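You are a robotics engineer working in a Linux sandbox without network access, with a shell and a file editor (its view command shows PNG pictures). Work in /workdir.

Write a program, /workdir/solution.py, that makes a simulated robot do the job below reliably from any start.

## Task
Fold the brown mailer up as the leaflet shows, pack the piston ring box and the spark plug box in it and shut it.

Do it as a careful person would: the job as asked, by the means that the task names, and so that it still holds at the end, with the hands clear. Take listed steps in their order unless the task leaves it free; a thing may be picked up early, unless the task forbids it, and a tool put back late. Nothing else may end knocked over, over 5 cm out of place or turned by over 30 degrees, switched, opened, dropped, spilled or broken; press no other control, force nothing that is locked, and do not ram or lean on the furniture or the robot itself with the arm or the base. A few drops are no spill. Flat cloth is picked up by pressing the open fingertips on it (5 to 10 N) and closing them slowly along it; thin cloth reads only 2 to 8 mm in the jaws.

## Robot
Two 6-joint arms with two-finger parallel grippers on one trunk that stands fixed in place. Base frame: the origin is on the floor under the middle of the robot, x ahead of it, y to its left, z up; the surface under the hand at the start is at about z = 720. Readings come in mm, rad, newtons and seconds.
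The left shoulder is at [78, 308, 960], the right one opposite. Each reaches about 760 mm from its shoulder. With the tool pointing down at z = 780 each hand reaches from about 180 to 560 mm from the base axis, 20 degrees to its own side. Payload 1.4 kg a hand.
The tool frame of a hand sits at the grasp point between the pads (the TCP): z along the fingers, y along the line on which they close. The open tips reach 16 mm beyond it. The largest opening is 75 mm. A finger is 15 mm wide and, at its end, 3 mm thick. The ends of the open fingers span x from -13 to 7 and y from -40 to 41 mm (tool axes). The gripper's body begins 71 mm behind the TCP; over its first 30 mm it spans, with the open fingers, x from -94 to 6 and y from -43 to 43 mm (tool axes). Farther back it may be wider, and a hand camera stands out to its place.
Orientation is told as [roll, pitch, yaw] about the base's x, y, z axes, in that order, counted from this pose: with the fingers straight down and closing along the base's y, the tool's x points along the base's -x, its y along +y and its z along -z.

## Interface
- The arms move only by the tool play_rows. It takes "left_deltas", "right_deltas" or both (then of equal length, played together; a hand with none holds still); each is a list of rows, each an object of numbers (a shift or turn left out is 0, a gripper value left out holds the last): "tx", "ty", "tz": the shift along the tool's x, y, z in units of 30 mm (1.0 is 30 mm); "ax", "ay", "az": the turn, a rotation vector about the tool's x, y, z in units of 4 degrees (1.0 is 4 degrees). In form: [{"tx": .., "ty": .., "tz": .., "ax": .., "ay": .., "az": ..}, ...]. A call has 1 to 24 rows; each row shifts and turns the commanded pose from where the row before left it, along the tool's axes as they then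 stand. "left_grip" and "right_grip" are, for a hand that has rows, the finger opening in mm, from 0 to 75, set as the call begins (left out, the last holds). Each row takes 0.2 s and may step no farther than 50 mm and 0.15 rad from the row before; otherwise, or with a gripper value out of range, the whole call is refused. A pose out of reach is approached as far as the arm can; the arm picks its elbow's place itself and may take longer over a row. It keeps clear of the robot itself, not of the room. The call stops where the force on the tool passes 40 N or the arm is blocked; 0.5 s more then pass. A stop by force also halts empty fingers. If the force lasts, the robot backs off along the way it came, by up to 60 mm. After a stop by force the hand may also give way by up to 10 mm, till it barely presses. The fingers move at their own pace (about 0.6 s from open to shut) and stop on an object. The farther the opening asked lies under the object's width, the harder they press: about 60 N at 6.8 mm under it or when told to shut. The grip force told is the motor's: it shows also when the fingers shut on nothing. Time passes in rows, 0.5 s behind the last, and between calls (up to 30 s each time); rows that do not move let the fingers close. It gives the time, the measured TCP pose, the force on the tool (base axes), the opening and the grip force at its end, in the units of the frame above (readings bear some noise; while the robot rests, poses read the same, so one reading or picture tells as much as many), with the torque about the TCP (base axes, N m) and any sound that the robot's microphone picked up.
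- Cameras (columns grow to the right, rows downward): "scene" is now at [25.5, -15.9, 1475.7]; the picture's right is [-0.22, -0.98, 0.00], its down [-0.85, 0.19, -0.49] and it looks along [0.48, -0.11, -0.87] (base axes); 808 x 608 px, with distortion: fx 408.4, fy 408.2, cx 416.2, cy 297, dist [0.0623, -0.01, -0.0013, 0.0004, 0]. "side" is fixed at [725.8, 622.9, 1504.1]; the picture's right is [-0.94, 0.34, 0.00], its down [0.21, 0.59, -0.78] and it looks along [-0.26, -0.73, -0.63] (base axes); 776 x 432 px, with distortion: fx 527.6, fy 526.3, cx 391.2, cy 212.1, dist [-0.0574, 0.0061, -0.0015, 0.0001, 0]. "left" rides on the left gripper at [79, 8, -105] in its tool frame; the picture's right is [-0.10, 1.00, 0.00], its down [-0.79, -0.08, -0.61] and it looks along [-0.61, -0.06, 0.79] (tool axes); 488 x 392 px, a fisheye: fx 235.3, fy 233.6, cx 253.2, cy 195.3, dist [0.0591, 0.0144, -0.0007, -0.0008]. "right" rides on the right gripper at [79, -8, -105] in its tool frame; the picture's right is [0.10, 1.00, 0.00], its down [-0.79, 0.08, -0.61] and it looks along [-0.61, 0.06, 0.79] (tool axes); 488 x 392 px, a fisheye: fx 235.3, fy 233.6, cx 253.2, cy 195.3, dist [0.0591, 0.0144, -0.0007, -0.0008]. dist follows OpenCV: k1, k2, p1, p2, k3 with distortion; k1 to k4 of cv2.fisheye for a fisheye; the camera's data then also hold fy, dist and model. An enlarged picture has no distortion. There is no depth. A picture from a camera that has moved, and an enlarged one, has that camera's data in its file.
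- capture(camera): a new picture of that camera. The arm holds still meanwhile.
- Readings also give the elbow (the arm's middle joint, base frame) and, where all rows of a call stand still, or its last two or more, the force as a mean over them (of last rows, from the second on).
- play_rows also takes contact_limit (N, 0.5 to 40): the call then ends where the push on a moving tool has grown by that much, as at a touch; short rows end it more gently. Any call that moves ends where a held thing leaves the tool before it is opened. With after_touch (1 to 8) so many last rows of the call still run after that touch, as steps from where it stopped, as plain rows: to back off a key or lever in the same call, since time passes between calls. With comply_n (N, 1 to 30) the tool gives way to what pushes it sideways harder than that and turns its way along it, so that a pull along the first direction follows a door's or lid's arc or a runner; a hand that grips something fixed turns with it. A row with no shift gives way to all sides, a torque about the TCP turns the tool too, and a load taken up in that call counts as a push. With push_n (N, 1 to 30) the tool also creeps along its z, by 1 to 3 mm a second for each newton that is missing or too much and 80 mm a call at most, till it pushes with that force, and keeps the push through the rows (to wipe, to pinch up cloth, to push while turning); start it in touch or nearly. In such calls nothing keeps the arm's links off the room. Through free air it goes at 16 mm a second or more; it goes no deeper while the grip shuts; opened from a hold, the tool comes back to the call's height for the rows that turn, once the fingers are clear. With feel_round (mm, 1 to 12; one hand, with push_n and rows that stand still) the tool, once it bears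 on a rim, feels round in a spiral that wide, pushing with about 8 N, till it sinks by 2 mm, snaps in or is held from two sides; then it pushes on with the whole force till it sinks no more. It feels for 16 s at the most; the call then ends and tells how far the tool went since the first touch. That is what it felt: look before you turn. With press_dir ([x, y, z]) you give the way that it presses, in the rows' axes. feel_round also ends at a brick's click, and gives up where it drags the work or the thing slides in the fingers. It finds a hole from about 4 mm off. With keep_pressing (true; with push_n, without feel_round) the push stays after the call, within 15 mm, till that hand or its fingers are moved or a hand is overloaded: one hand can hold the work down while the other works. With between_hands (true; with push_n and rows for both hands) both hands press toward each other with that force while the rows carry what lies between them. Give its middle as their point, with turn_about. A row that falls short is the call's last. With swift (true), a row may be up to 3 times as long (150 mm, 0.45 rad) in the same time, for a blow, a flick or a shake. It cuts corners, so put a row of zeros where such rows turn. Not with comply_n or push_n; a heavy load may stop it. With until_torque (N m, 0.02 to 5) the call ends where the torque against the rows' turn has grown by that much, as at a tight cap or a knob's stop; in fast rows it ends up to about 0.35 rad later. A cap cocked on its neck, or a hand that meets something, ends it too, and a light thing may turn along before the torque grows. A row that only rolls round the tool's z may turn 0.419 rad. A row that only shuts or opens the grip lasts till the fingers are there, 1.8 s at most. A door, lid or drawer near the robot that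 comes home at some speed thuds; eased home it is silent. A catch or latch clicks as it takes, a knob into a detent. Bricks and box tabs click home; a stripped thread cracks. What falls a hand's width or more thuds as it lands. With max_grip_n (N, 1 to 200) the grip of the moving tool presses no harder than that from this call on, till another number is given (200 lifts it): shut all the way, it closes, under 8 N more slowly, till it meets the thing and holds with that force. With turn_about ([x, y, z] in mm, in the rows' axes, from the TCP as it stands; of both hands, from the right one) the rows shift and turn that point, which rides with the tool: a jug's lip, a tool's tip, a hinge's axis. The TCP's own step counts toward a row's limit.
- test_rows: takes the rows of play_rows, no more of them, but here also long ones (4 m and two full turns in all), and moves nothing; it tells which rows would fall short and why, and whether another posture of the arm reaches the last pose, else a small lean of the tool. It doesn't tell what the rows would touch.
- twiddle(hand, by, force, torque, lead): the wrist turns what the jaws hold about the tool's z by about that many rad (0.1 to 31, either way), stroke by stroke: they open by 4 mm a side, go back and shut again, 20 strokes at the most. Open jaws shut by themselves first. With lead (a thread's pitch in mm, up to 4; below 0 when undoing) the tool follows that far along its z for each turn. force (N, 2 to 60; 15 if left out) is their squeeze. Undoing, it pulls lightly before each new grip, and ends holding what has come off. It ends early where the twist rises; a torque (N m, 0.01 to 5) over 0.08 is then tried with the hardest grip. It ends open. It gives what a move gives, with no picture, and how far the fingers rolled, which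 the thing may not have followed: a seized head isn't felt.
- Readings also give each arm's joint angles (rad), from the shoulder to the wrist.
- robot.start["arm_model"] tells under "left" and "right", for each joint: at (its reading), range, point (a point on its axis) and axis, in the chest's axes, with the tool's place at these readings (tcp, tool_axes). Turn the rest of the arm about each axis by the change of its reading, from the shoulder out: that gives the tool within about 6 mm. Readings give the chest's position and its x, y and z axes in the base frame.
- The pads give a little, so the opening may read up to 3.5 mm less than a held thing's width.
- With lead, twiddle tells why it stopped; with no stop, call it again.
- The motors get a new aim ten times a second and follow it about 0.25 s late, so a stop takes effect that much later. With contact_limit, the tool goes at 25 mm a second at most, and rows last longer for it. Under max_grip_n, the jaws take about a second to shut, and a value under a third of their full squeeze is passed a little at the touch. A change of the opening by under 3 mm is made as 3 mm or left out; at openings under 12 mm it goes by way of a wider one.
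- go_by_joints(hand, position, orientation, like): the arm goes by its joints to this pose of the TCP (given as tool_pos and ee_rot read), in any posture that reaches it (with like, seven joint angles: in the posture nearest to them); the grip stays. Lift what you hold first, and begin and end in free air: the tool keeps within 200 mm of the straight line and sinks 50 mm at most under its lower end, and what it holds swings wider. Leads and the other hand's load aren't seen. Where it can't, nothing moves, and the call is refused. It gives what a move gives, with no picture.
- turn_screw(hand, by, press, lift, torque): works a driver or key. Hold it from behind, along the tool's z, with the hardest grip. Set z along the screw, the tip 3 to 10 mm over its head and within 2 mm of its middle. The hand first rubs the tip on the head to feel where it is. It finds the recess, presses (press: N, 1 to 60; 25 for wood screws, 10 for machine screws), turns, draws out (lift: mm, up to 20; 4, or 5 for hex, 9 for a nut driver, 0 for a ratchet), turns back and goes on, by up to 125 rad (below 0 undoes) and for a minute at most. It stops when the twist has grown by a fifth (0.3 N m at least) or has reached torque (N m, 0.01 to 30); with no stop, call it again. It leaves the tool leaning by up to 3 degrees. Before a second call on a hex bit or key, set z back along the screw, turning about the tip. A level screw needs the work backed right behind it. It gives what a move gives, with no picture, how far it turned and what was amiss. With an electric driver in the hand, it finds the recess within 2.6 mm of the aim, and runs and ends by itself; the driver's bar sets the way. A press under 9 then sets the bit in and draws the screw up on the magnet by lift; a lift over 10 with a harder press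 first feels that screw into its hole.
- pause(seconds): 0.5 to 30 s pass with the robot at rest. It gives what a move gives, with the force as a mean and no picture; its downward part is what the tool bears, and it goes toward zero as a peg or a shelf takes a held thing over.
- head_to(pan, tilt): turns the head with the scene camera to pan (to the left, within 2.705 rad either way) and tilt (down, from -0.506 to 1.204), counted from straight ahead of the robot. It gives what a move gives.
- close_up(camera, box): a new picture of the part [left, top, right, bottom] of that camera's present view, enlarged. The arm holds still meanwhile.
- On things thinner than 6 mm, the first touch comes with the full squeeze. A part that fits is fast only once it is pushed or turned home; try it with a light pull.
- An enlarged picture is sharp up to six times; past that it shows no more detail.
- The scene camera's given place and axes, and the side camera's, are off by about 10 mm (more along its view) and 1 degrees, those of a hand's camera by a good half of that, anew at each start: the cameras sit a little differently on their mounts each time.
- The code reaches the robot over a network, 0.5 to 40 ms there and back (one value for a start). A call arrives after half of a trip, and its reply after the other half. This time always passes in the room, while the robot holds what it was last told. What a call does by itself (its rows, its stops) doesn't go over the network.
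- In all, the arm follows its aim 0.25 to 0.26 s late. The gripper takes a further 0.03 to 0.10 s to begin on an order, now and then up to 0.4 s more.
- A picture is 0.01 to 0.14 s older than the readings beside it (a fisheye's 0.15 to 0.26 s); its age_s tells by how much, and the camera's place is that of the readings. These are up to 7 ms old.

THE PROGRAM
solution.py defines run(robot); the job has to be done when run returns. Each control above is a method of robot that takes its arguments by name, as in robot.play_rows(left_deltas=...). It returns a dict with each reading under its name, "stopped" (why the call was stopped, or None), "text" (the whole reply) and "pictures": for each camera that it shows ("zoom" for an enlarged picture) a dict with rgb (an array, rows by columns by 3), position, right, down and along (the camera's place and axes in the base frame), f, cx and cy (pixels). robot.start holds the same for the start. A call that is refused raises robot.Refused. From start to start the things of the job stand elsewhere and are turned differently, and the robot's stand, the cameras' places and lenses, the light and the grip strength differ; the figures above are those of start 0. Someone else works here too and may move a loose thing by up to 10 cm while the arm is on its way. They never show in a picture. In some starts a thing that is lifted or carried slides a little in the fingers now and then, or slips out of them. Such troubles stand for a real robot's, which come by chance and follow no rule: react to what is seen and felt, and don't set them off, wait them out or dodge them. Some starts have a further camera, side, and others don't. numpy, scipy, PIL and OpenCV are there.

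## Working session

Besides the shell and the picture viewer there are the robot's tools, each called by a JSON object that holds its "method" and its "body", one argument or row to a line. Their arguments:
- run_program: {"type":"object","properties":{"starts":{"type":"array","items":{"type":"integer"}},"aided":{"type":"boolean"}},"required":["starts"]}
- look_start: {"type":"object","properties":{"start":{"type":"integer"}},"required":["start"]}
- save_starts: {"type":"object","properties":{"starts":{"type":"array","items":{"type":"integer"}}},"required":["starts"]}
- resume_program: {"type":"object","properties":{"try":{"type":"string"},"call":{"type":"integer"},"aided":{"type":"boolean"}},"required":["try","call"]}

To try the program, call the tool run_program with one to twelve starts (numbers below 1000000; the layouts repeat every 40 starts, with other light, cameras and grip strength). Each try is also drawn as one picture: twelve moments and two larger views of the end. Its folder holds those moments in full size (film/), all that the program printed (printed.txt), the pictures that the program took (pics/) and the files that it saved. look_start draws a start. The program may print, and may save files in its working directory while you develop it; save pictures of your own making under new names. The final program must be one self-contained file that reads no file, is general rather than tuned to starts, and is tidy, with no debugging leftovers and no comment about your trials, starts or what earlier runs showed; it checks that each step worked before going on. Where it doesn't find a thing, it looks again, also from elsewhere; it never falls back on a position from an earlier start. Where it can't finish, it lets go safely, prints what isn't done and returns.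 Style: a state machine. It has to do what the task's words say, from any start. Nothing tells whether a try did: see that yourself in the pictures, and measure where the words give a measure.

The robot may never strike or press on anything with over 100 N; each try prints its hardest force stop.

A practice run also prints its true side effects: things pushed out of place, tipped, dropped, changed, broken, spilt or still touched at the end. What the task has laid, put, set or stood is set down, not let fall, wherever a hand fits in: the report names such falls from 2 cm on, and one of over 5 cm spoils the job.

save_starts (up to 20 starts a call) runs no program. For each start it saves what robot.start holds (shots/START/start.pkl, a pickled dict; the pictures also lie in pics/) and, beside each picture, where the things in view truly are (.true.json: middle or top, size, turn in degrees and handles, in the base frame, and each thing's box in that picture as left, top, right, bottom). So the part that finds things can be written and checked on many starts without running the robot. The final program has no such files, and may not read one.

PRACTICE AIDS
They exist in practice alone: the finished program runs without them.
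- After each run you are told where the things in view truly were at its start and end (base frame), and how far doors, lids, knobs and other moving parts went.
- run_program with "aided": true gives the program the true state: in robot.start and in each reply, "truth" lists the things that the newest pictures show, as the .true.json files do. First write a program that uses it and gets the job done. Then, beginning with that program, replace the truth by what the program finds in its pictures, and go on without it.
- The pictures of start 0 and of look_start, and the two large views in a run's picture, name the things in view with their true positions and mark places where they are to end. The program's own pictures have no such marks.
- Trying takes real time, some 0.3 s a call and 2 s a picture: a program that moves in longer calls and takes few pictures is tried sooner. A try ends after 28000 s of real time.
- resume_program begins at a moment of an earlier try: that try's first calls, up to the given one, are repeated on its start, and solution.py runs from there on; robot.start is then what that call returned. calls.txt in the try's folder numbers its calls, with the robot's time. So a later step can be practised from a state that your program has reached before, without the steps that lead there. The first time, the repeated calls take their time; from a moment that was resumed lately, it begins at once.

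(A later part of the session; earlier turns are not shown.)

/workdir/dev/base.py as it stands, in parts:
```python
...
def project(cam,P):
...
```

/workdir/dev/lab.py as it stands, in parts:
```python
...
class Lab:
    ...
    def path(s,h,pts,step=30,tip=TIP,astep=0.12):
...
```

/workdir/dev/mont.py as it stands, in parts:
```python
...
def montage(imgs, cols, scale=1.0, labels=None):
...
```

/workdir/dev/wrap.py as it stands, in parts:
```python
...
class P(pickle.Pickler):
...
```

```bash
cd /workdir; cat dev/wrap.py dev/build.py dev/exp.py dev/ld.py dev/see.py dev/base.py dev/mount.py dev/model.py
```

```text
import sys,os,pickle,glob,time,types,json
sys.path.insert(0,'/workdir/dev')
import lab as OLD
np.set_printoptions(precision=1,suppress=True,linewidth=200)
LONG={v:k for k,v in OLD.SHORT.items()}
class Tap:
    "counts calls, keeps truth, saves pictures with their context"
    def __init__(s,robot,n=0): s.r=robot; s.start=robot.start; s.n=n; s.fresh={}; s.job=None; s.last=robot.start
    def __getattr__(s,name):
        def f(**kw):
            s.n+=1; r=getattr(s.r,name)(**kw)
            for l in r['text'].split('\n'):
                if any(w in l for w in('sound','heard','out of reach','click','thud')): print(f'   [{s.n}] TEXT',l[:200])
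            if r.get('stopped'): print(f'   [{s.n}] STOP',r['stopped'])
            if 'left_tool_pos' in r: s.last=r
            if name=='play_rows' and s.job:
              for a in [a for a in s.job.arms.values() if a.name+'_deltas' in kw]:
                a.read(r); A=s.job.mailer.axes if s.job.mailer else np.eye(3); o=s.job.mailer.centre if s.job.mailer else 0
                with open('log.txt','a') as fh: print(f"[{s.n}] {a.name[0]} n{len(kw[a.name+'_deltas'])} goal",(a.goal.point-o)@A,'ff',a.goal.force@A,'miss',a.miss()@A,'rot',np.degrees(turn_vector(a.goal.axes@a.spot().axes.T))@A,'F',np.array(r[a.name+'_ft_force'])@A,'g',a.gap,'| lead',np.degrees(a.lead),'lack',np.degrees(a.wanted-a.joints()),file=fh)
            if r.get('pictures') and name in('capture','close_up'):
                s.fresh={t['name']:t for t in r.get('truth',[])}
                for k,c in r['pictures'].items():
                    j=s.job; c=dict(c); c['rgb']=cv2.imencode('.png',c['rgb'])[1]
                    with open('data.pkl','ab') as fh: pickle.dump(dict(n=s.n,name=name,kw=kw,pic=c,truth=s.fresh,state=j.state,job=freeze(j)),fh)
            return r
        return f
class P(pickle.Pickler):
    def persistent_id(s,o):
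        if isinstance(o,Tap): return 'tap'
        if isinstance(o,type) and globals().get(o.__name__) is o and o.__module__==Tap.__module__: return 'C'+o.__name__
def freeze(o):
    import io,copyreg
    def enc(x,memo):
        if id(x) in memo: return memo[id(x)]
        if isinstance(x,Tap): return None
        if type(x).__module__==Tap.__module__:
            d=memo[id(x)]={'__class':type(x).__name__}; d.update({k:enc(v,memo) for k,v in vars(x).items()}); return d
        if type(x) is dict: return {k:enc(v,memo) for k,v in x.items()}
        if type(x) in(list,tuple): return type(x)(enc(v,memo) for v in x)
        return x
    return pickle.dumps(enc(o,{}))
def thaw(b):
    def dec(x,memo):
        if id(x) in memo: return memo[id(x)]
        if type(x) is dict and '__class' in x:
            o=memo[id(x)]=object.__new__(globals()[x['__class']]); o.__dict__.update({k:dec(v,memo) for k,v in x.items() if k!='__class'}); return o
        if type(x) is dict: return {k:dec(v,memo) for k,v in x.items()}
        if type(x) in(list,tuple): return type(x)(dec(v,memo) for v in x)
        return x
    return dec(pickle.loads(b),{})
def angles_text(A): return ' '.join(f"{OLD.SHORT[k]}={v:.0f}" for k,v in A.items() if abs(v)>1.5)
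class Aided(Job):
    def take(s):
        T=s.robot.fresh; m=T.get('brown mailer')
        if m:
            if s.mailer is None: s.mailer=Mailer(None,0)
            s.mailer.centre=vec(*m['centre'][:2],720); s.mailer.yaw=m['yaw']
        for k in NAMES[1:]:
            if 'brown mailer '+k in T and s.mailer: s.mailer.angles[k]=T['brown mailer '+k]['now']
        for p in s.parcels:
            if p.name in T: p.centre=vec(*T[p.name]['centre']); p.yaw=T[p.name]['yaw']
        return f"box {m['centre'][0]:.0f},{m['centre'][1]:.0f},{m['centre'][2]-721:.0f} {m['yaw']:.0f} t{m['tilt']} | " if m else ''
    def survey(s):
        s.mount={a.name:OLD.fit_mount(OLD.into(s.robot.start['pictures'][a.name],*a.reading))[0] for a in s.arms.values()}
        for a in s.arms.values(): s.go_by_joints(a,rest_spot(a.name))
        s.call('head_to',pan=-0.05,tilt=1.05); s.cam={k:v for k,v in s.call('capture',camera='scene')['pictures']['scene'].items() if k!='rgb'}; s.take()
        s.edge=(heading(-45),float(OPTS.get('e',170))/2**.5)
    def look(s,*a,tag='',**k):
        u=OLD.project(s.cam,s.mailer.to_base(vec(0,30,40)))[0]; h=100
        r=s.call('close_up',camera='scene',box=[int(u[0]-h*1.33),int(u[1]-h),int(u[0]+h*1.33),int(u[1]+h)]); t=s.take()
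        cv2.imwrite(f'v{s.robot.n:03d}_{tag or s.state}_scene.jpg',r['pictures']['zoom']['rgb'][...,::-1])
        print(f'[{s.robot.n}] LOOK {tag}',t+angles_text(s.mailer.angles))
    def peek(s,tag=''):
        if 'side' not in getattr(s,'nocam',()):
            if not hasattr(s,'sidecam'): s.sidecam={k:v for k,v in s.call('capture',camera='side')['pictures']['side'].items() if k!='rgb'}
            u=OLD.project(s.sidecam,s.mailer.to_base(vec(0,30,50)))[0]; h=75
            r=s.call('close_up',camera='side',box=[int(u[0]-h*1.33),int(u[1]-h),int(u[0]+h*1.33),int(u[1]+h)]); s.take()
            cv2.imwrite(f'v{s.robot.n:03d}_{tag or s.state}_side.jpg',r['pictures']['zoom']['rgb'][...,::-1])
    def look_at_parcels(s,*a,**k): s.call('capture',camera='scene'); s.take()
    def sight(s,arm,*a,**k):
        h=arm.name; cam=s.call('capture',camera=h)['pictures'][h]; t=s.take(); m=s.mailer; ang={OLD.SHORT[k]:v for k,v in m.angles.items()}
        c=OLD.into(cam,*arm.reading); c=OLD.moved(c,s.mount[h],c['position']); q=arm.joints(); pt,Rt=links(h,q)[:2]
        w=OLD.into(OLD.into(c,-Rt.T@pt,Rt.T),m.centre,m.axes); occ=np.zeros(cam['rgb'].shape[:2],np.uint8)
        for sg in (1,-1):
            Q=np.array([(6,0,16),(-6,0,16),(6,3,16),(6,24,-48),(6,0,-68),(-75,0,-60),(6,24,-68)])+[0,arm.gap/2,0]
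            cv2.fillConvexPoly(occ,cv2.convexHull(OLD.project(c,Q*[1,sg,1]).astype(np.int32)),1)
        occ[315:]=1; occ=cv2.dilate(occ,np.ones((7,7),np.uint8)); o=s.other(arm)
        S=arm_balls(o.name,o.joints(),o.gap); C=m.from_base(S[:,:3]); v=C-w['position']; D=np.linalg.norm(v,axis=1)
        for u,r,ok in zip(OLD.project(w,C),(S[:,3]+5)/D*w['f'],v@w['along']>0.2*D):
            if ok: cv2.circle(occ,tuple(u.astype(int)),int(r),1,-1)
        first=not arm.offset.any()
        w1,info=OLD.fit_camera(w,ang,reach=(30,20,12,8,5,3,3) if first else (12,8,5,3,3),sig=(8,.06) if first else (3,.015),occ=occ)
        Rb=np.c_[w1['right'],w1['down'],w1['along']]@np.c_[c['right'],c['down'],c['along']].T; pb=w1['position']-Rb@c['position']; old=arm.spot(arm.goal.tip).point
        if info['inl']>40: arm.offset=arm.offset+solve(h,m.to_base(pb),m.axes@Rb)[0]-q
        cv2.imwrite(f'v{s.robot.n:03d}_{s.state}_{h}.jpg',OLD.overlay(w1,ang))
        print(f'[{s.robot.n}] SIGHT',h[0],'corr',(arm.spot(arm.goal.tip).point-old)@m.axes,'inl',info['inl'],'/',info['n'])
def tell(s,arm,tag=''):
    m=s.mailer; print(f'   [{s.robot.n}] {tag} {arm.name[0]} goal',m.from_base(arm.goal.point),'miss',arm.miss()@m.axes,'F',np.array(s.robot.last[arm.name+'_ft_force'])@m.axes,'gap',arm.gap)
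Job.tell=tell
exec(open('/workdir/dev/exp.py').read())
def run(robot):
    if OPTS['src']:
        src=glob.glob(f"/workdir/runs/{OPTS['src']}*")[0]; job=thaw(pickle.load(open(src+'/state.pkl','rb'))[OPTS['call']]); tap=job.robot=Tap(robot,OPTS['call'])
        if OPTS['state']: job.state=OPTS['state']
    else:
        tap=Tap(robot); job=(Aided if OPTS['mode']=='aid' else Job)(tap)
    tap.job=job; hist={}; step=type(job).step
    def logged(s):
        hist[tap.n]=freeze(s); pickle.dump(hist,open('state.pkl','wb'))
        if s.state==OPTS.get('stop'): print(f'== [{tap.n}] stop before',s.state); raise SystemExit
        print(f'== [{tap.n}]',s.state); return step(s)
    type(job).step=logged
    try: job.run()
    except SystemExit: pass
"""build.py [final | aid [TRY CALL [STATE]]] [-s STOPSTATE] : concatenates src into solution.py"""
import sys,glob,json
a=sys.argv[1:]; opts={}
while len(a)>1 and a[-2].startswith('--'): opts[a[-2][2:]]=a[-1]; a=a[:-2]
code=''.join(open(f).read() for f in sorted(glob.glob('/workdir/src/p*.py')))
open('/workdir/dev/sol.py','w').write(code)
if a and a[0]!='final':
    opts.update(mode=a[0],src=a[1] if len(a)>1 else None,call=int(a[2]) if len(a)>2 else None,state=a[3] if len(a)>3 else None)
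    code+=f"\nOPTS={opts!r}\n"+open('/workdir/dev/wrap.py').read()
if a: open('/workdir/solution.py','w').write(code)
def exp(self):
    arm=self.arms[RIGHT]; axes=lean(180,10,270); tip=pad(axes,40,X); landing=Spot(vec(128.7,169,0),axes,tip=tip)
    self.travel(arm,self.mailer.placed(landing.shifted(30*Z)),grip=40); self.sight(arm); self.tell(arm); self.call('pause',seconds=1); self.sight(arm); self.tell(arm)
    self.work(arm,[landing.shifted(15*Z)]); self.sight(arm); self.tell(arm)
    self.work(arm,[replace(landing,force=-5*Z)],pace=2.5); self.tell(arm); self.sight(arm); self.tell(arm)
    self.sidecam={k:v for k,v in self.call('capture',camera='side')['pictures']['side'].items() if k!='rgb'}
    u=OLD.project(self.sidecam,self.mailer.to_base(vec(110,169,20)))[0]; h=36
    r=self.call('close_up',camera='side',box=[int(u[0]-h*1.33),int(u[1]-h),int(u[0]+h*1.33),int(u[1]+h)]); cv2.imwrite('v999_side.jpg',r['pictures']['zoom']['rgb'][...,::-1])
    return 'done'
Job.exp=exp
import sys,glob; sys.path.insert(0,'/workdir/dev')
OPTS={}
exec(open('/workdir/dev/sol.py').read()); exec(open('/workdir/dev/wrap.py').read().replace('def run(','def run_('))
def rundir(r): return sorted(glob.glob('/workdir/runs/*'))[-1] if r=='last' else glob.glob(f'/workdir/runs/{r}*')[0]
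def data(r):
    with open(rundir(r)+'/data.pkl','rb') as f:
        while True:
            try: d=pickle.load(f)
            except EOFError: return
            d['pic']['rgb']=cv2.imdecode(d['pic']['rgb'],1); d['job']=thaw(d['job']); yield d
import sys,glob,os; sys.path.insert(0,'/workdir/dev')
from mont import *
run=sorted(glob.glob('/workdir/runs/*'))[-1] if sys.argv[1]=='last' else glob.glob(f'/workdir/runs/{sys.argv[1]}*')[0]
pat=sys.argv[2] if len(sys.argv)>2 else ''
F=[f for f in sorted(glob.glob(run+'/v*.jpg')) if any(p in os.path.basename(f) for p in pat.split(','))]
if len(sys.argv)>4: F=eval('F['+sys.argv[4]+']')
cols=int(sys.argv[3]) if len(sys.argv)>3 else 3
imgs=[cv2.imread(f) for f in F]
imgs=[cv2.resize(i,(640,int(640*i.shape[0]/i.shape[1])),interpolation=cv2.INTER_AREA) for i in imgs]
imgs=[(255*(i/255.)**0.7).astype(np.uint8) for i in imgs]
M=montage(imgs,cols,1,[os.path.basename(f)[1:-4] for f in F])
k=min(1,1600/M.shape[1],1300/M.shape[0])
cv2.imwrite('/workdir/view/a.png',cv2.resize(M,None,fx=k,fy=k,interpolation=cv2.INTER_AREA)); print(run,len(F))
import numpy as np, cv2, json, time, pickle, os
from scipy.spatial.transform import Rotation as Rot
R0=np.diag([-1.,1,-1])
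def rpy2R(r): return Rot.from_euler('xyz',r).as_matrix()@R0
def R2rpy(R): return Rot.from_matrix(R@R0).as_euler('xyz')
def rv(v): return Rot.from_rotvec(v).as_matrix()
def logR(R): return Rot.from_matrix(R).as_rotvec()
def pose(r,h): return np.array(r[h+'_tool_pos'],float), rpy2R(r[h+'_ee_rot'])
def row(p0,Ra,p1,Rb):
    t=Ra.T@(p1-p0)/30; a=np.degrees(logR(Ra.T@Rb))/4
    return dict(tx=float(t[0]),ty=float(t[1]),tz=float(t[2]),ax=float(a[0]),ay=float(a[1]),az=float(a[2]))
def line(p0,Ra,p1,Rb,step=30,astep=0.12,n=None):
    w=logR(Ra.T@Rb)
    if n is None: n=max(1,int(np.ceil(max(np.linalg.norm(p1-p0)/step,np.linalg.norm(w)/astep))))
    return [(p0+(p1-p0)*k/n,Ra@rv(w*k/n)) for k in range(1,n+1)]
np.set_printoptions(precision=1,suppress=True,linewidth=200)
SIDE={'left':1,'right':-1}
LO=np.array([-2.583,-1.536,0.26,-1.536,0.035,-2.059]); HI=np.array([3.019,2.059,3.054,1.536,3.107,2.059])
UPPER,FORE,FORE_A=264.,np.hypot(245,60),np.arctan2(60,245)
def Rz(a): c,s=np.cos(a),np.sin(a); return np.array([[c,-s,0],[s,c,0],[0,0,1.]])
def Ry(a): c,s=np.cos(a),np.sin(a); return np.array([[c,0,s],[0,1.,0],[-s,0,c]])
def Rx(a): c,s=np.cos(a),np.sin(a); return np.array([[1.,0,0],[0,c,-s],[0,s,c]])
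RT=np.array([[0,0,1.],[0,1,0],[-1,0,0]])
def fk(h,q,full=False):
    g=-SIDE[h]; A=Rz(g*q[0]); b=np.array([60,300.*SIDE[h],960])
    sh=b+A@[20,0,0]; B=A@Ry(q[1]); el=sh+B@[0,0,264]; C=B@Ry(q[2]-np.pi/2); j4=el+C@[245,0,60]
    D=C@Ry(q[3]); w=j4+D@[74,0,0]; E=D@Rz(-g*(q[4]-np.pi/2)); F=E@Rx(g*q[5]); p=w+F@[166.3,0,-44]
    if full: return p,F@RT,np.array([b,sh,el,j4,w,w]),np.array([[0,0,g],A[:,1],A[:,1],A[:,1],-g*D[:,2],g*E[:,0]])
    return p,F@RT
def ik(h,p,R):
    g=-SIDE[h]; F=R@RT.T; w=p-F@[166.3,0,-44]-np.array([60,300.*SIDE[h],960])
    a=np.arctan2(w[1],w[0]); A=Rz(a); x=A.T@F[:,0]
    lat=np.arcsin(np.clip(x[1],-1,1)); pitch=np.arctan2(-x[2],x[0])
    D=A@Ry(pitch); j=A.T@(w-D@[74,0,0])-[20,0,0]; d=np.hypot(j[0],j[2])
    c=(d*d-UPPER**2-FORE**2)/(2*UPPER*FORE); bend=np.arccos(np.clip(c,-1,1))
    q2=np.arctan2(j[0],j[2])-np.arctan2(FORE*np.sin(bend),UPPER+FORE*np.cos(bend)); q3=bend+FORE_A
    M=(D@Rz(lat)).T@F
    q=np.array([g*a,q2,q3,pitch-(q2+q3-np.pi/2),np.pi/2-g*lat,g*np.arctan2(M[2,1],M[1,1])])
    return q, min((q-LO).min(),(HI-q).min(),(UPPER+FORE-6-d)/100)
def joints(r,h): return np.array(r[h+'_joint angles'])[[0,1,3,4,5,6]]
def project(cam,P):
    X=(np.atleast_2d(P)-cam['position'])@np.array([cam['right'],cam['down'],cam['along']]).T
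    x=X[:,:2]/X[:,2:]; f=np.array([cam['f'],cam.get('fy',cam['f'])]); k=cam.get('dist')
    if k is not None:
        if cam['model']=='fisheye':
            r=np.hypot(X[:,0],X[:,1])+1e-9; t=np.arctan2(r,X[:,2]); x=X[:,:2]*(t*(1+k[0]*t**2+k[1]*t**4+k[2]*t**6+k[3]*t**8)/r)[:,None]
        else:
            r2=(x**2).sum(1); a,b=x[:,0],x[:,1]; m=1+k[0]*r2+k[1]*r2**2+k[4]*r2**3
            x=np.c_[a*m+2*k[2]*a*b+k[3]*(r2+2*a*a),b*m+k[2]*(r2+2*b*b)+2*k[3]*a*b]
    return x*f+[cam['cx'],cam['cy']]
def loadpic(path):
    c=json.load(open(path+'.json')); c={k:(np.array(v) if isinstance(v,list) else v) for k,v in c.items()}
    c['rgb']=cv2.imread(path+'.png')[...,::-1].copy(); return c
from model import *
SHAPE=np.array([2.57,4.66,7.55,15.1,22.6,-5.5,-19.0,-28.8,-38.8,-45.8])
ZO=np.array([15.5,4,-12,-30,-48.]); ZI=np.array([15.5,0,-15,-30,-40.])
def finger_edges(shape,half=38.2):
    P=[];Tn=[];W=[]
    for sg in (1,-1):
        outer=np.c_[np.full(5,6.),half+shape[:5],ZO][::-1]; inner=np.c_[shape[5:],np.full(5,half),ZI]
        L=np.vstack([outer,[[6,half,15.5]],inner])*[1,sg,1]
        for k,(a,b) in enumerate(zip(L,L[1:])):
            n=(6,6,6,5,2,3,6,6,6,3)[k]; t=(np.arange(n)+.5)/n if k!=4 else np.array([.4,.6])
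            P.append(a+(b-a)*t[:,None]); Tn.append(np.tile((b-a)/np.linalg.norm(b-a)*sg,(n,1)))
    return np.vstack(P),np.vstack(Tn)
ABOUT=None
def find(cam,img,shape,rr):
    P,Tn=finger_edges(shape); u=project(cam,P); tg=project(cam,P+Tn*.1)-u; n=np.c_[-tg[:,1],tg[:,0]]; n/=np.linalg.norm(n,axis=1)[:,None]
    s=np.arange(-rr-2,rr+2.1,.5); pr=sample(img,u[:,None]+n[:,None]*s[None,:,None]); g=(pr[:,4:]-pr[:,:-4]); s=s[2:-2]
    k=np.clip((g*np.exp(-.35*(s/rr)**2)).argmax(1),1,len(s)-2); i=np.arange(len(k)); a,b,c=g[i,k-1],g[i,k],g[i,k+1]
    off=s[k]+.25*np.clip((a-c)/np.minimum(a-2*b+c,-1e-6),-2,2)
    return n,(u*n).sum(1)+off,b>12
def fit_mount(c0,shape=SHAPE,reach=(14,10,6,4,2.5,2.5)):
    "c0 in tool frame"
    img=cv2.GaussianBlur(c0['rgb'].astype(np.float32).mean(2),(0,0),.7); d=np.zeros(6); about=c0['position']; prior=np.diag([1/4.]*3+[1/.008]*3); P,_=finger_edges(shape)
    for rr in reach:
        n,tgt,good=find(moved(c0,d,about),img,shape,rr)
        f=lambda dd:((project(moved(c0,dd,about),P)*n).sum(1)-tgt)[good]
        for it in range(4):
            r=f(d); J=np.array([(f(d+e*h)-r)/h for e,h in zip(np.eye(6),[.1]*3+[1e-3]*3)]).T
            sg=max(0.4,rr/5); w=1/(1+(r/sg)**2)/sg**2/3
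            d=d-np.linalg.solve(J.T@(J*w[:,None])+prior**2,J.T@(w*r)+prior**2@d)
    r=f(d); return d,dict(n=n,tgt=tgt,good=good,inl=int((abs(r)<.7).sum()),r=r)
def draw(c,shape,k=2.2):
    im=cv2.resize((255*(c['rgb'][...,::-1]/255.)**.5).astype(np.uint8),None,fx=k,fy=k,interpolation=cv2.INTER_CUBIC)
    for u in project(c,finger_edges(shape)[0]): cv2.circle(im,tuple(((u+.5)*k*8-4).astype(int)),9,(0,255,0),-1,cv2.LINE_AA,3)
    return im[int(150*k):int(330*k),int(70*k):int(430*k)]
if __name__=='__main__':
    from mont import montage
    from scipy.optimize import least_squares
    np.set_printoptions(precision=2)
    C=[]
    for s in range(30):
        r=pickle.load(open(f'/workdir/shots/{s}/start.pkl','rb'))
        for h in SIDE: C.append(into(r['pictures'][h],*pose(r,h)))
    shape=SHAPE.copy()
    for it in range(4):
        F=[fit_mount(c,shape) for c in C]; use=[i for i,(d,f) in enumerate(F) if f['inl']>45]
        # joint step, mounts eliminated
        A=np.eye(10)*1e-2; b=np.zeros(10); prior=np.diag([1/4.]*3+[1/.008]*3)
        for i in use:
            d,f=F[i]; c=C[i]; g=lambda x:((project(moved(c,x[:6],c['position']),finger_edges(x[6:])[0])*f['n']).sum(1)-f['tgt'])[f['good']]
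            x=np.r_[d,shape]; r=g(x); J=np.array([(g(x+e*h)-r)/h for e,h in zip(np.eye(16),[.1]*3+[1e-3]*3+[.1]*10)]).T
            w=1/(1+(r/.5)**2)/.25/3; H=J.T@(J*w[:,None]); gr=J.T@(w*r); H[:6,:6]+=prior**2; gr[:6]+=prior**2@d
            K=np.linalg.solve(H[:6,:6],np.c_[H[:6,6:],gr[:6]]); A+=H[6:,6:]-H[6:,:6]@K[:,:-1]; b+=gr[6:]-H[6:,:6]@K[:,-1]
        shape-=np.linalg.solve(A,b); D=np.array([F[i][0] for i in use])*[1,1,1,57.3,57.3,57.3]
        print(len(use),np.mean([F[i][1]['inl'] for i in use]),shape,D.mean(0),D.std(0))
    cv2.imwrite('/workdir/view/a.png',montage([draw(moved(C[i],F[i][0],C[i]['position']),shape) for i in use[:6]],2))
from base import *
CARD=2.8
def both_sides(half): return half+[(-x,y) for x,y in half[::-1]]
def flipped(P,sx,sy): return [(sx*x,sy*y) for x,y in P]
def _panels():
    ear=[(82.4,53.8),(124.5,53.8),(128.4,57.7),(128.4,91.3),(104,106.2),(82.4,107.4)]
    wing=[(74.4,112.1),(85,114.2),(95,119.3),(105,128),(115,140),(124.2,153.8),(124.2,183.6),(74.4,201)]
    P={'floor':(None,(0,0),(1,0),both_sides([(85.7,-50.5),(85.7,50.5)])),
       'F':('floor',(0,-50.5),(-1,0),both_sides([(3.3,-99),(8.5,-102.8),(11,-109.4),(82.4,-109.4),(82.4,-50.5)])),
       'B':('floor',(0,50.5),(1,0),both_sides([(82.4,50.5),(82.4,109.3)])),
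       'lid':('B',(0,109.3),(1,0),both_sides([(74.4,109.3),(74.4,207)])),
       'tf':('lid',(0,207),(1,0),both_sides([(69.9,207),(69.9,238.6),(68.1,247.1),(63.4,254.1),(56.3,258.9),(48,260.6)]))}
    for n,s in (('l',-1),('r',1)):
        ax=(0,-s)
        P[n+'fe']=('F',(82.4*s,-80),ax,flipped(ear,s,-1)); P[n+'be']=('B',(82.4*s,80),ax,flipped(ear,s,1))
        P[n+'o']=('floor',(85.7*s,0),ax,flipped([(85.7,-50.5),(90,-52),(144.7,-52),(144.7,52),(90,52),(85.7,50.5)],s,1))
        P[n+'t']=(n+'o',(144.7*s,0),ax,flipped([(144.7,-47.8),(151.6,-47.8),(151.6,47.8),(144.7,47.8)],s,1))
        P[n+'i']=(n+'t',(151.6*s,0),ax,flipped([(151.6,-47.8),(207.8,-44.8),(207.8,44.8),(151.6,47.8)],s,1))
        P[n+'w']=('lid',(74.4*s,156),ax,flipped(wing,s,1))
    return P
PANELS=_panels(); NAMES=list(PANELS)
def inside(poly,Q):
    a=poly; b=np.roll(poly,-1,0); x,y=Q[:,:1],Q[:,1:2]
    with np.errstate(divide='ignore',invalid='ignore'):
        return (((a[:,1]>y)!=(b[:,1]>y))&(x<a[:,0]+(y-a[:,1])*(b[:,0]-a[:,0])/(b[:,1]-a[:,1]))).sum(1)%2==1
POLY={n:np.array(p[3],float) for n,p in PANELS.items()}
def frames(ang):
    "panel -> (R,t): flat coordinates (mid plane z=0) to box frame (z=0 on the bench)"
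    T={}
    for n,(par,pt,ax,_) in PANELS.items():
        if par is None: T[n]=(np.eye(3),np.array([0,0,CARD/2])); continue
        R=rv(np.radians(ang.get(n,0))*np.array([*ax,0.])); c=np.array([*pt,0.]); Rp,tp=T[par]
        T[n]=(Rp@R,Rp@(c-R@c)+tp)
    return T
def _rim(step=4):
    out=[]
    loops=[(n,P,1) for n,P in POLY.items()]+[('floor',np.array([(76.3*s,-11),(80.7*s,-11),(80.7*s,11),(76.3*s,11)]),-1) for s in (-1,1)]
    for li,(n,P,sg) in enumerate(loops):
        area=np.sign(np.sum(P[:,0]*np.roll(P[:,1],-1)-P[:,1]*np.roll(P[:,0],-1)))*sg
        for e,(a,b) in enumerate(zip(P,np.roll(P,-1,0))):
            L=np.linalg.norm(b-a); d=(b-a)/L; nrm=area*np.array([d[1],-d[0]]); k=max(1,int(L/step))
            for t in (np.arange(k)+.5)/k:
                p=a+(b-a)*t
                if sg>0 and any(inside(Q,(p+nrm*.3)[None])[0] for m,Q in POLY.items() if m!=n): continue
                if n[-1]=='i' and abs(p[1])<12: continue
                out.append((NAMES.index(n),*p,*nrm,li*100+e))
    return np.array(out)
RIM=_rim()
def rim_points(ang,eye):
    T=frames(ang); P=np.zeros((len(RIM),3)); N=P.copy(); U=P.copy()
    for i,n in enumerate(NAMES):
        m=RIM[:,0]==i; R,t=T[n]; p=RIM[m,1:3]@R[:,:2].T+t
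        up=R[:,2]*np.sign((eye-t)@R[:,2])
        P[m]=p+up*CARD/2; N[m]=RIM[m,3:5]@R[:,:2].T; U[m]=up
    return P,N,U,T
def hidden(P,own,eye,T):
    hid=np.zeros(len(P),bool)
    for i,n in enumerate(NAMES):
        R,t=T[n]; a=(P-t)@R; e=(eye-t)@R
        m=(a[:,2]*e[2]<0)&(own!=i)
        if m.any():
            k=a[m,2:]/(a[m,2:]-e[2]); hid[m]|=inside(POLY[n],a[m,:2]+k*(e[:2]-a[m,:2]))
    return hid
def moved(cam,d,about):
    "camera turned by d[3:] about a point and shifted by d[:3]"
    R=rv(d[3:]); c=dict(cam); c['position']=R@(cam['position']-about)+about+d[:3]
    for k in ('right','down','along'): c[k]=R@cam[k]
    return c
def into(cam,o,B):
    c=dict(cam); c['position']=B.T@(cam['position']-o)
    for k in ('right','down','along'): c[k]=B.T@cam[k]
    return c
def brown(rgb,blur=0.8):
    f=cv2.GaussianBlur(rgb.astype(np.float32),(0,0),blur); return f[...,0]-f[...,2]
def sample(img,u):
    return cv2.remap(img,u[...,0].astype(np.float32),u[...,1].astype(np.float32),cv2.INTER_LINEAR,borderMode=cv2.BORDER_CONSTANT,borderValue=0)
def fit_camera(cam,ang={},reach=(30,20,12,8,5,3,3),sig=(10,0.05),occ=None):
    "cam is given in the box frame; returns it corrected so that the mailer's rim lies on the picture's edges"
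    img=brown(cam['rgb']); grey=cam['rgb'].astype(np.float32).max(2); H,Wd=img.shape; d=np.zeros(6); c0=cam; about=cam['position']+cam['along']*150
    prior=np.diag([1/sig[0]]*3+[1/sig[1]]*3)
    for rr in reach:
        cam=moved(c0,d,about); eye=cam['position']; P,N,U,T=rim_points(ang,eye)
        u=project(cam,P); tg=project(cam,P+np.cross(N,U)*.1)-u; n=np.c_[tg[:,1],-tg[:,0]]; n/=np.linalg.norm(n,axis=1)[:,None]+1e-12
        n*=np.sign(((project(cam,P+N*.1)-u)*n).sum(1))[:,None]
        v=eye-P; v/=np.linalg.norm(v,axis=1)[:,None]
        ok=(u[:,0]>3)&(u[:,0]<Wd-3)&(u[:,1]>3)&(u[:,1]<H-3)&(v@cam['along']<-0.3)&((v*U).sum(1)>0.2)&~hidden(P,RIM[:,0],eye,T)
        if occ is not None: ok&=sample(occ.astype(np.float32),u[None])[0]<0.5
        s=np.arange(-rr-2,rr+2.1,.5); pr=sample(img,u[ok,None]+n[ok,None]*s[None,:,None])
        g=pr[:,:-4]-pr[:,4:]; s=s[2:-2]; level=np.percentile(pr,80)
        sc=g*np.exp(-.5*(s/rr)**2*.7); k=np.clip(sc.argmax(1),1,len(s)-2); i=np.arange(len(k))
        a,b,c=g[i,k-1],g[i,k],g[i,k+1]; off=s[k]+.25*np.clip((a-c)/np.minimum(a-2*b+c,-1e-6),-2,2)
        good=b>0.15*level; idx=np.where(ok)[0][good]; tgt=(u[idx]*n[idx]).sum(1)+off[good]
        for it in range(4):
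            f=lambda dd:(project(moved(c0,dd,about),P[idx])*n[idx]).sum(1)-tgt
            r=f(d); J=np.array([(f(d+e*h)-r)/h for e,h in zip(np.eye(6),[.1]*3+[1e-3]*3)]).T
            sg=max(0.5,rr/5); w=1/(1+(r/sg)**2)/sg**2/6
            d=d-np.linalg.solve(J.T@(J*w[:,None])+prior**2,J.T@(w*r)+prior**2@d)
    cam=moved(c0,d,about); r=f(d)
    return cam,dict(idx=idx,r=r,n=int(ok.sum()),inl=int((abs(r)<1.2).sum()),u=project(cam,P[idx]),nrm=n[idx],d=d,scale=np.linalg.norm(project(cam,P[idx]+N[idx])-project(cam,P[idx]),axis=1))
def overlay(cam,ang={},k=1.5):
    im=cv2.resize((255*(cam['rgb'][...,::-1]/255.)**.7).astype(np.uint8),None,fx=k,fy=k,interpolation=cv2.INTER_CUBIC)
    P,N,U,T=rim_points(ang,cam['position']); h=hidden(P,RIM[:,0],cam['position'],T)
    for u in project(cam,P[~h]):
        if np.abs(u).max()<3000: cv2.circle(im,tuple(((u+.5)*k*8-4).astype(int)),10,(0,255,0),-1,cv2.LINE_AA,3)
    return im
```

View /workdir/start0/pics/000_scene.png

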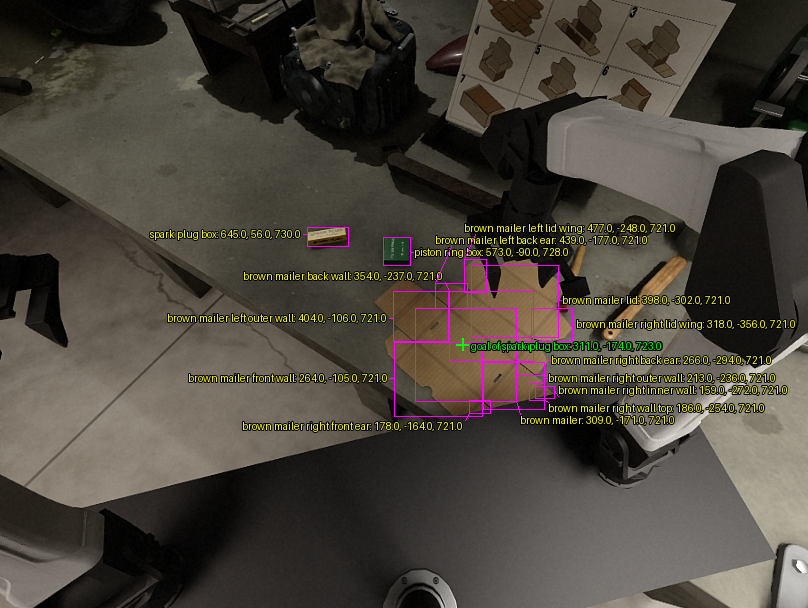

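```bash
cd /workdir; ls runs | tail -8; ls runs/028*; ls runs/028*/film runs/028*/pics | head -40; ls shots/5 shots/5/pics; cat shots/5/pics/000_scene.true.json | head -c 3000
```

```text
021_start23
022_start23
023_start23
024_start5
025_start5
026_start5
027_start5
028_start5
calls.txt
data.pkl
film
film.png
log.txt
pics
printed.txt
solution.py
state.pkl
v081_exp_right.jpg
v083_exp_right.jpg
v085_exp_right.jpg
v087_exp_right.jpg
v999_side.jpg
runs/028_start5/film:
00_136s.png
01_136s.png
02_136s.png
03_144s.png
04_144s.png
05_144s.png
06_144s.png
07_144s.png
08_144s.png
09_144s.png
10_144s.png
11_144s.png

runs/028_start5/pics:
102_zoom.json
102_zoom.png
104_right.json
104_right.png
106_right.json
106_right.png
108_right.json
108_right.png
111_right.json
111_right.png
112_side.json
112_side.png
113_zoom.json
113_zoom.png
shots/5:
pics
start.pkl

shots/5/pics:
000_left.json
000_left.png
000_left.true.json
000_right.json
000_right.png
000_right.true.json
000_scene.json
000_scene.png
000_scene.true.json
000_side.json
000_side.png
000_side.true.json
{"time_s": 0.0, "things": [{"name": "brown mailer", "centre": [341.0, -71.0, 721.0], "size": [171.0, 101.0, 3.0], "yaw": -121.0, "tilt": 0, "foot_top_z": [720.0, 723.0], "box": [411, 282, 488, 346]}, {"name": "piston ring box", "centre": [530.0, 145.0, 728.0], "size": [66.0, 55.0, 16.0], "yaw": -90.0, "tilt": 0, "foot_top_z": [720.0, 736.0], "box": [358, 239, 384, 259]}, {"name": "brown mailer inside", "top": [344.0, -73.0, 723.0], "size": [127.0, 74.0], "yaw": -121.0}, {"name": "spark plug box", "centre": [362.0, 154.0, 730.0], "size": [85.0, 24.0, 20.0], "yaw": 167.0, "tilt": 0, "foot_top_z": [720.0, 740.0], "box": [352, 286, 372, 319]}, {"name": "brown mailer right back ear", "centre": [353.0, -201.0, 721.0], "handles": [[341.0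, -213.0, 721.0]], "moves": "turns", "axis": [-0.85, 0.52, 0.0], "pivot": [367.0, -184.0, 721.0], "now": 0.0, "shut_open": [90.0, 0.0], "box": [487, 296, 510, 320]}, {"name": "brown mailer right lid wing", "centre": [426.0, -236.0, 721.0], "handles": [[424.0, -259.0, 721.0]], "moves": "turns", "axis": [-0.85, 0.52, 0.0], "pivot": [436.0, -217.0, 721.0], "now": 0.0, "shut_open": [90.0, 0.0], "box": [494, 268, 523, 295]}, {"name": "brown mailer back wall", "centre": [409.0, -113.0, 721.0], "moves": "turns", "axis": [-0.52, -0.85, 0.0], "pivot": [384.0, -98.0, 721.0], "now": -0.0, "shut_open": [90.0, 0.0], "box": [432, 266, 497, 313]}, {"name": "brown mailer lid", "centre": [476.0, -154.0, 721.0], "moves": "turns", "axis": [-0.52, -0.85, 0.0], "pivot": [434.0, -128.0, 721.0], "now": -0.0, "shut_open": [90.0, 0.0], "box": [445, 243, 511, 294]}, {"name": "brown mailer right outer wall", "centre": [280.0, -170.0, 721.0], "moves": "turns", "axis": [-0.85, 0.52, 0.0], "pivot": [296.0, -145.0, 721.0], "now": -0.0, "shut_open": [90.0, 0.0], "box": [469, 314, 510, 359]}, {"name": "brown mailer right wall top", "centre": [263.0, -198.0, 721.0], "moves": "turns", "axis": [-0.85, 0.52, 0.0], "pivot": [265.0, -195.0, 721.0], "now": -0.0, "shut_open": [90.0, 0.0], "box": [491, 326, 511, 359]}, {"name": "brown mailer right inner wall", "centre": [247.0, -225.0, 721.0], "handles": [[236.0, -243.0, 721.0]], "moves": "turns", "axis": [-0.85, 0.52, 0.0], "pivot": [262.0, -201.0, 721.0], "now": -0.0, "shut_open": [90.0, 0.0], "box": [494, 327, 532, 370]}, {"name": "brown mailer tuck flap", "centre": [540.0, -193.0, 721.0], "handles": [[555.0, -202.0, 721.0]], "moves": "turns", "axis": [-0.52, -0.85, 0.0], "pivot": [517.0, -179.0, 721.0], "now": -0.0, "shut_open": [90.0, 0.0], "box": [464, 233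, 515, 266]}, {"name": "lapping stick", "centre": [350.0, -370.0, 729.0], "size": [21.0, 21.0, 180.0], "yaw": -127.0, "tilt": 91, "foot_top_z": [713.0, 744.0], "box": [546, 283, 586, 339]}, {"name": "brown mailer left inner wall", "centre": [435.0, 83.0, 721.0], "handles": [[446.0, 101.0, 721.0]], "moves": "turns", "axis": [0.85, -0.52, 0.0], "pivot": [420.0, 58.0, 721.0], "now": -0.0, "shut_open": [90.0, 0.0], "box": [374, 263, 409, 298]}, {"name": "brow
```

View /workdir/runs/028_start5/film.png

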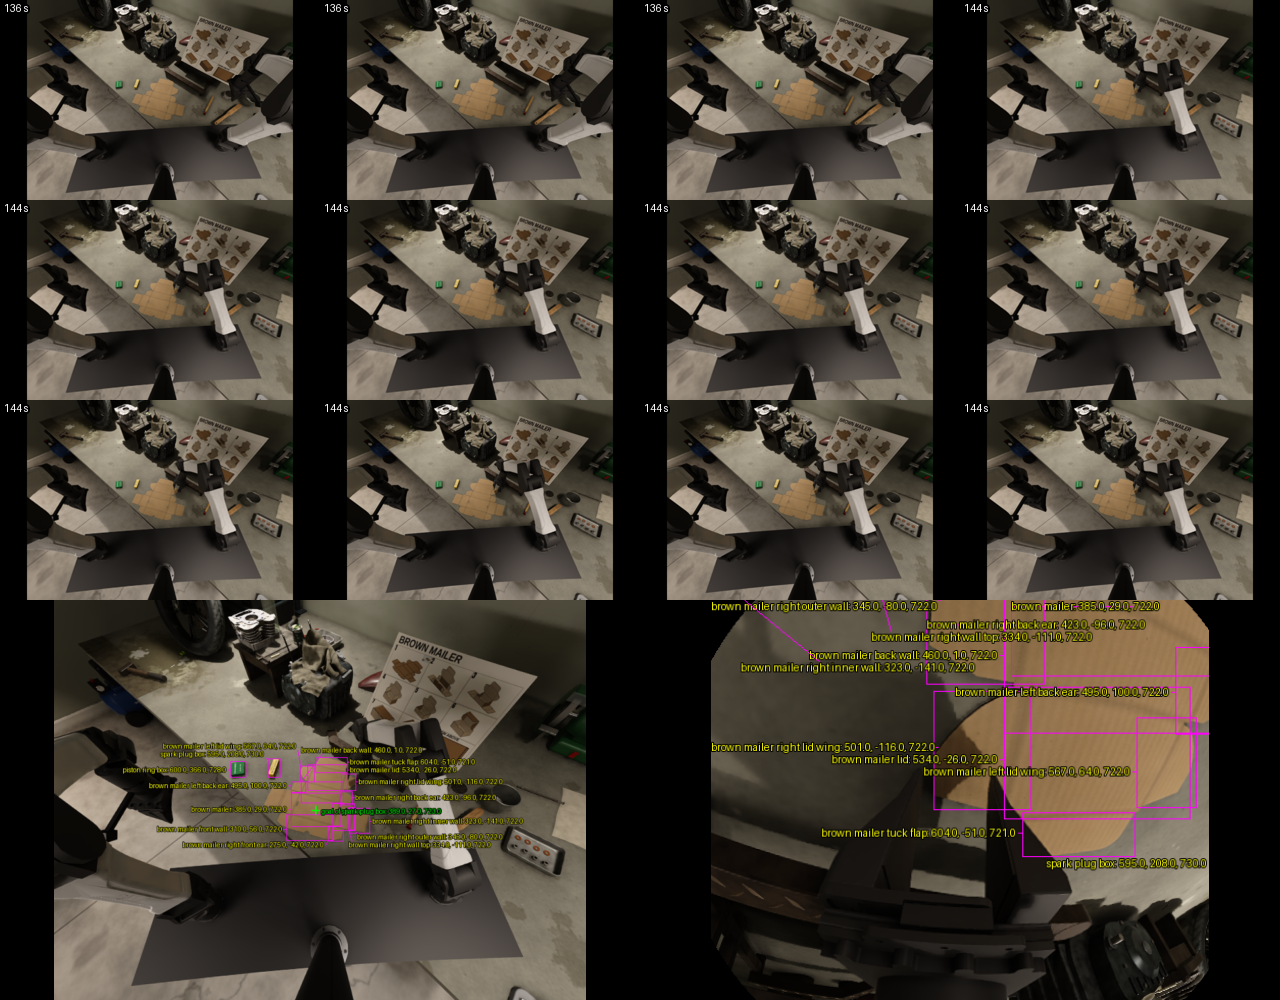

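```bash
cd /workdir; cat dev/rect.py dev/mont.py; cat > dev/tops.py <<'EOF'
import sys,pickle,json; sys.path.insert(0,'/workdir/dev')
from base import *
from mont import montage
def top(cam,x0=150,x1=950,y0=-550,y1=550,res=2.,z=720):
    xs=np.arange(x1,x0,-res); ys=np.arange(y1,y0,-res); P=np.stack([*np.meshgrid(xs,ys,indexing='ij'),np.full((len(xs),len(ys)),z)],-1)
    u=project(cam,P.reshape(-1,3)).reshape(len(xs),len(ys),2).astype(np.float32)
    im=cv2.remap(cam['rgb'][...,::-1],u[...,0],u[...,1],cv2.INTER_LINEAR); im=(255*(im/255.)**.6).astype(np.uint8)
    for x in range(200,x1,100):
        for y in range(-500,y1,100): cv2.circle(im,(int((y1-y)/res),int((x1-x)/res)),2 if (x,y)!=(400,0) else 4,(0,255,255),-1)
    return im
if __name__=='__main__':
    S=[int(a) for a in sys.argv[1:]]
    cv2.imwrite('/workdir/view/a.png',montage([top(pickle.load(open(f'/workdir/shots/{s}/start.pkl','rb'))['pictures']['scene'],res=2.1) for s in S],3,1,[str(s) for s in S]))
EOF
python3 dev/tops.py 0 1 2 3 5 7 12 19 26
```

```text
from base import *
def rectify(cam,o,ex,ey,xr,yr,s):
    xs=np.arange(xr[0],xr[1],1/s); ys=np.arange(yr[1],yr[0],-1/s)
    X,Y=np.meshgrid(xs,ys); P=o+X[...,None]*ex+Y[...,None]*ey
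    u=project(cam,P.reshape(-1,3)).reshape(*X.shape,2).astype(np.float32)
    return cv2.remap(cam['rgb'],u[...,0],u[...,1],cv2.INTER_CUBIC)
def grid(im,xr,yr,s,d=10):
    im=im.copy(); ov=im.copy()
    for x in range(int(np.ceil(xr[0]/d))*d,int(xr[1]),d):
        u=int(round((x-xr[0])*s)); cv2.line(ov,(u,0),(u,im.shape[0]),(0,255,255),1); cv2.putText(im,str(x),(u+2,12),0,0.38,(255,255,255),1)
    for y in range(int(np.ceil(yr[0]/d))*d,int(yr[1]),d):
        v=int(round((yr[1]-y)*s)); cv2.line(ov,(0,v),(im.shape[1],v),(0,255,255),1); cv2.putText(im,str(y),(2,v-2),0,0.38,(255,255,255),1)
    return cv2.addWeighted(im,0.75,ov,0.25,0)
import sys, cv2, numpy as np, pickle
def montage(imgs, cols, scale=1.0, labels=None):
    h=max(i.shape[0] for i in imgs); w=max(i.shape[1] for i in imgs)
    rows=(len(imgs)+cols-1)//cols
    M=np.zeros((rows*h,cols*w,3),np.uint8)
    for k,i in enumerate(imgs):
        i=i.copy()
        if labels: cv2.putText(i,str(labels[k]),(5,25),cv2.FONT_HERSHEY_SIMPLEX,0.9,(0,255,255),2)
        M[(k//cols)*h:(k//cols)*h+i.shape[0],(k%cols)*w:(k%cols)*w+i.shape[1]]=i
    if scale!=1: M=cv2.resize(M,None,fx=scale,fy=scale,interpolation=cv2.INTER_AREA if scale<1 else cv2.INTER_CUBIC)
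    return M
```

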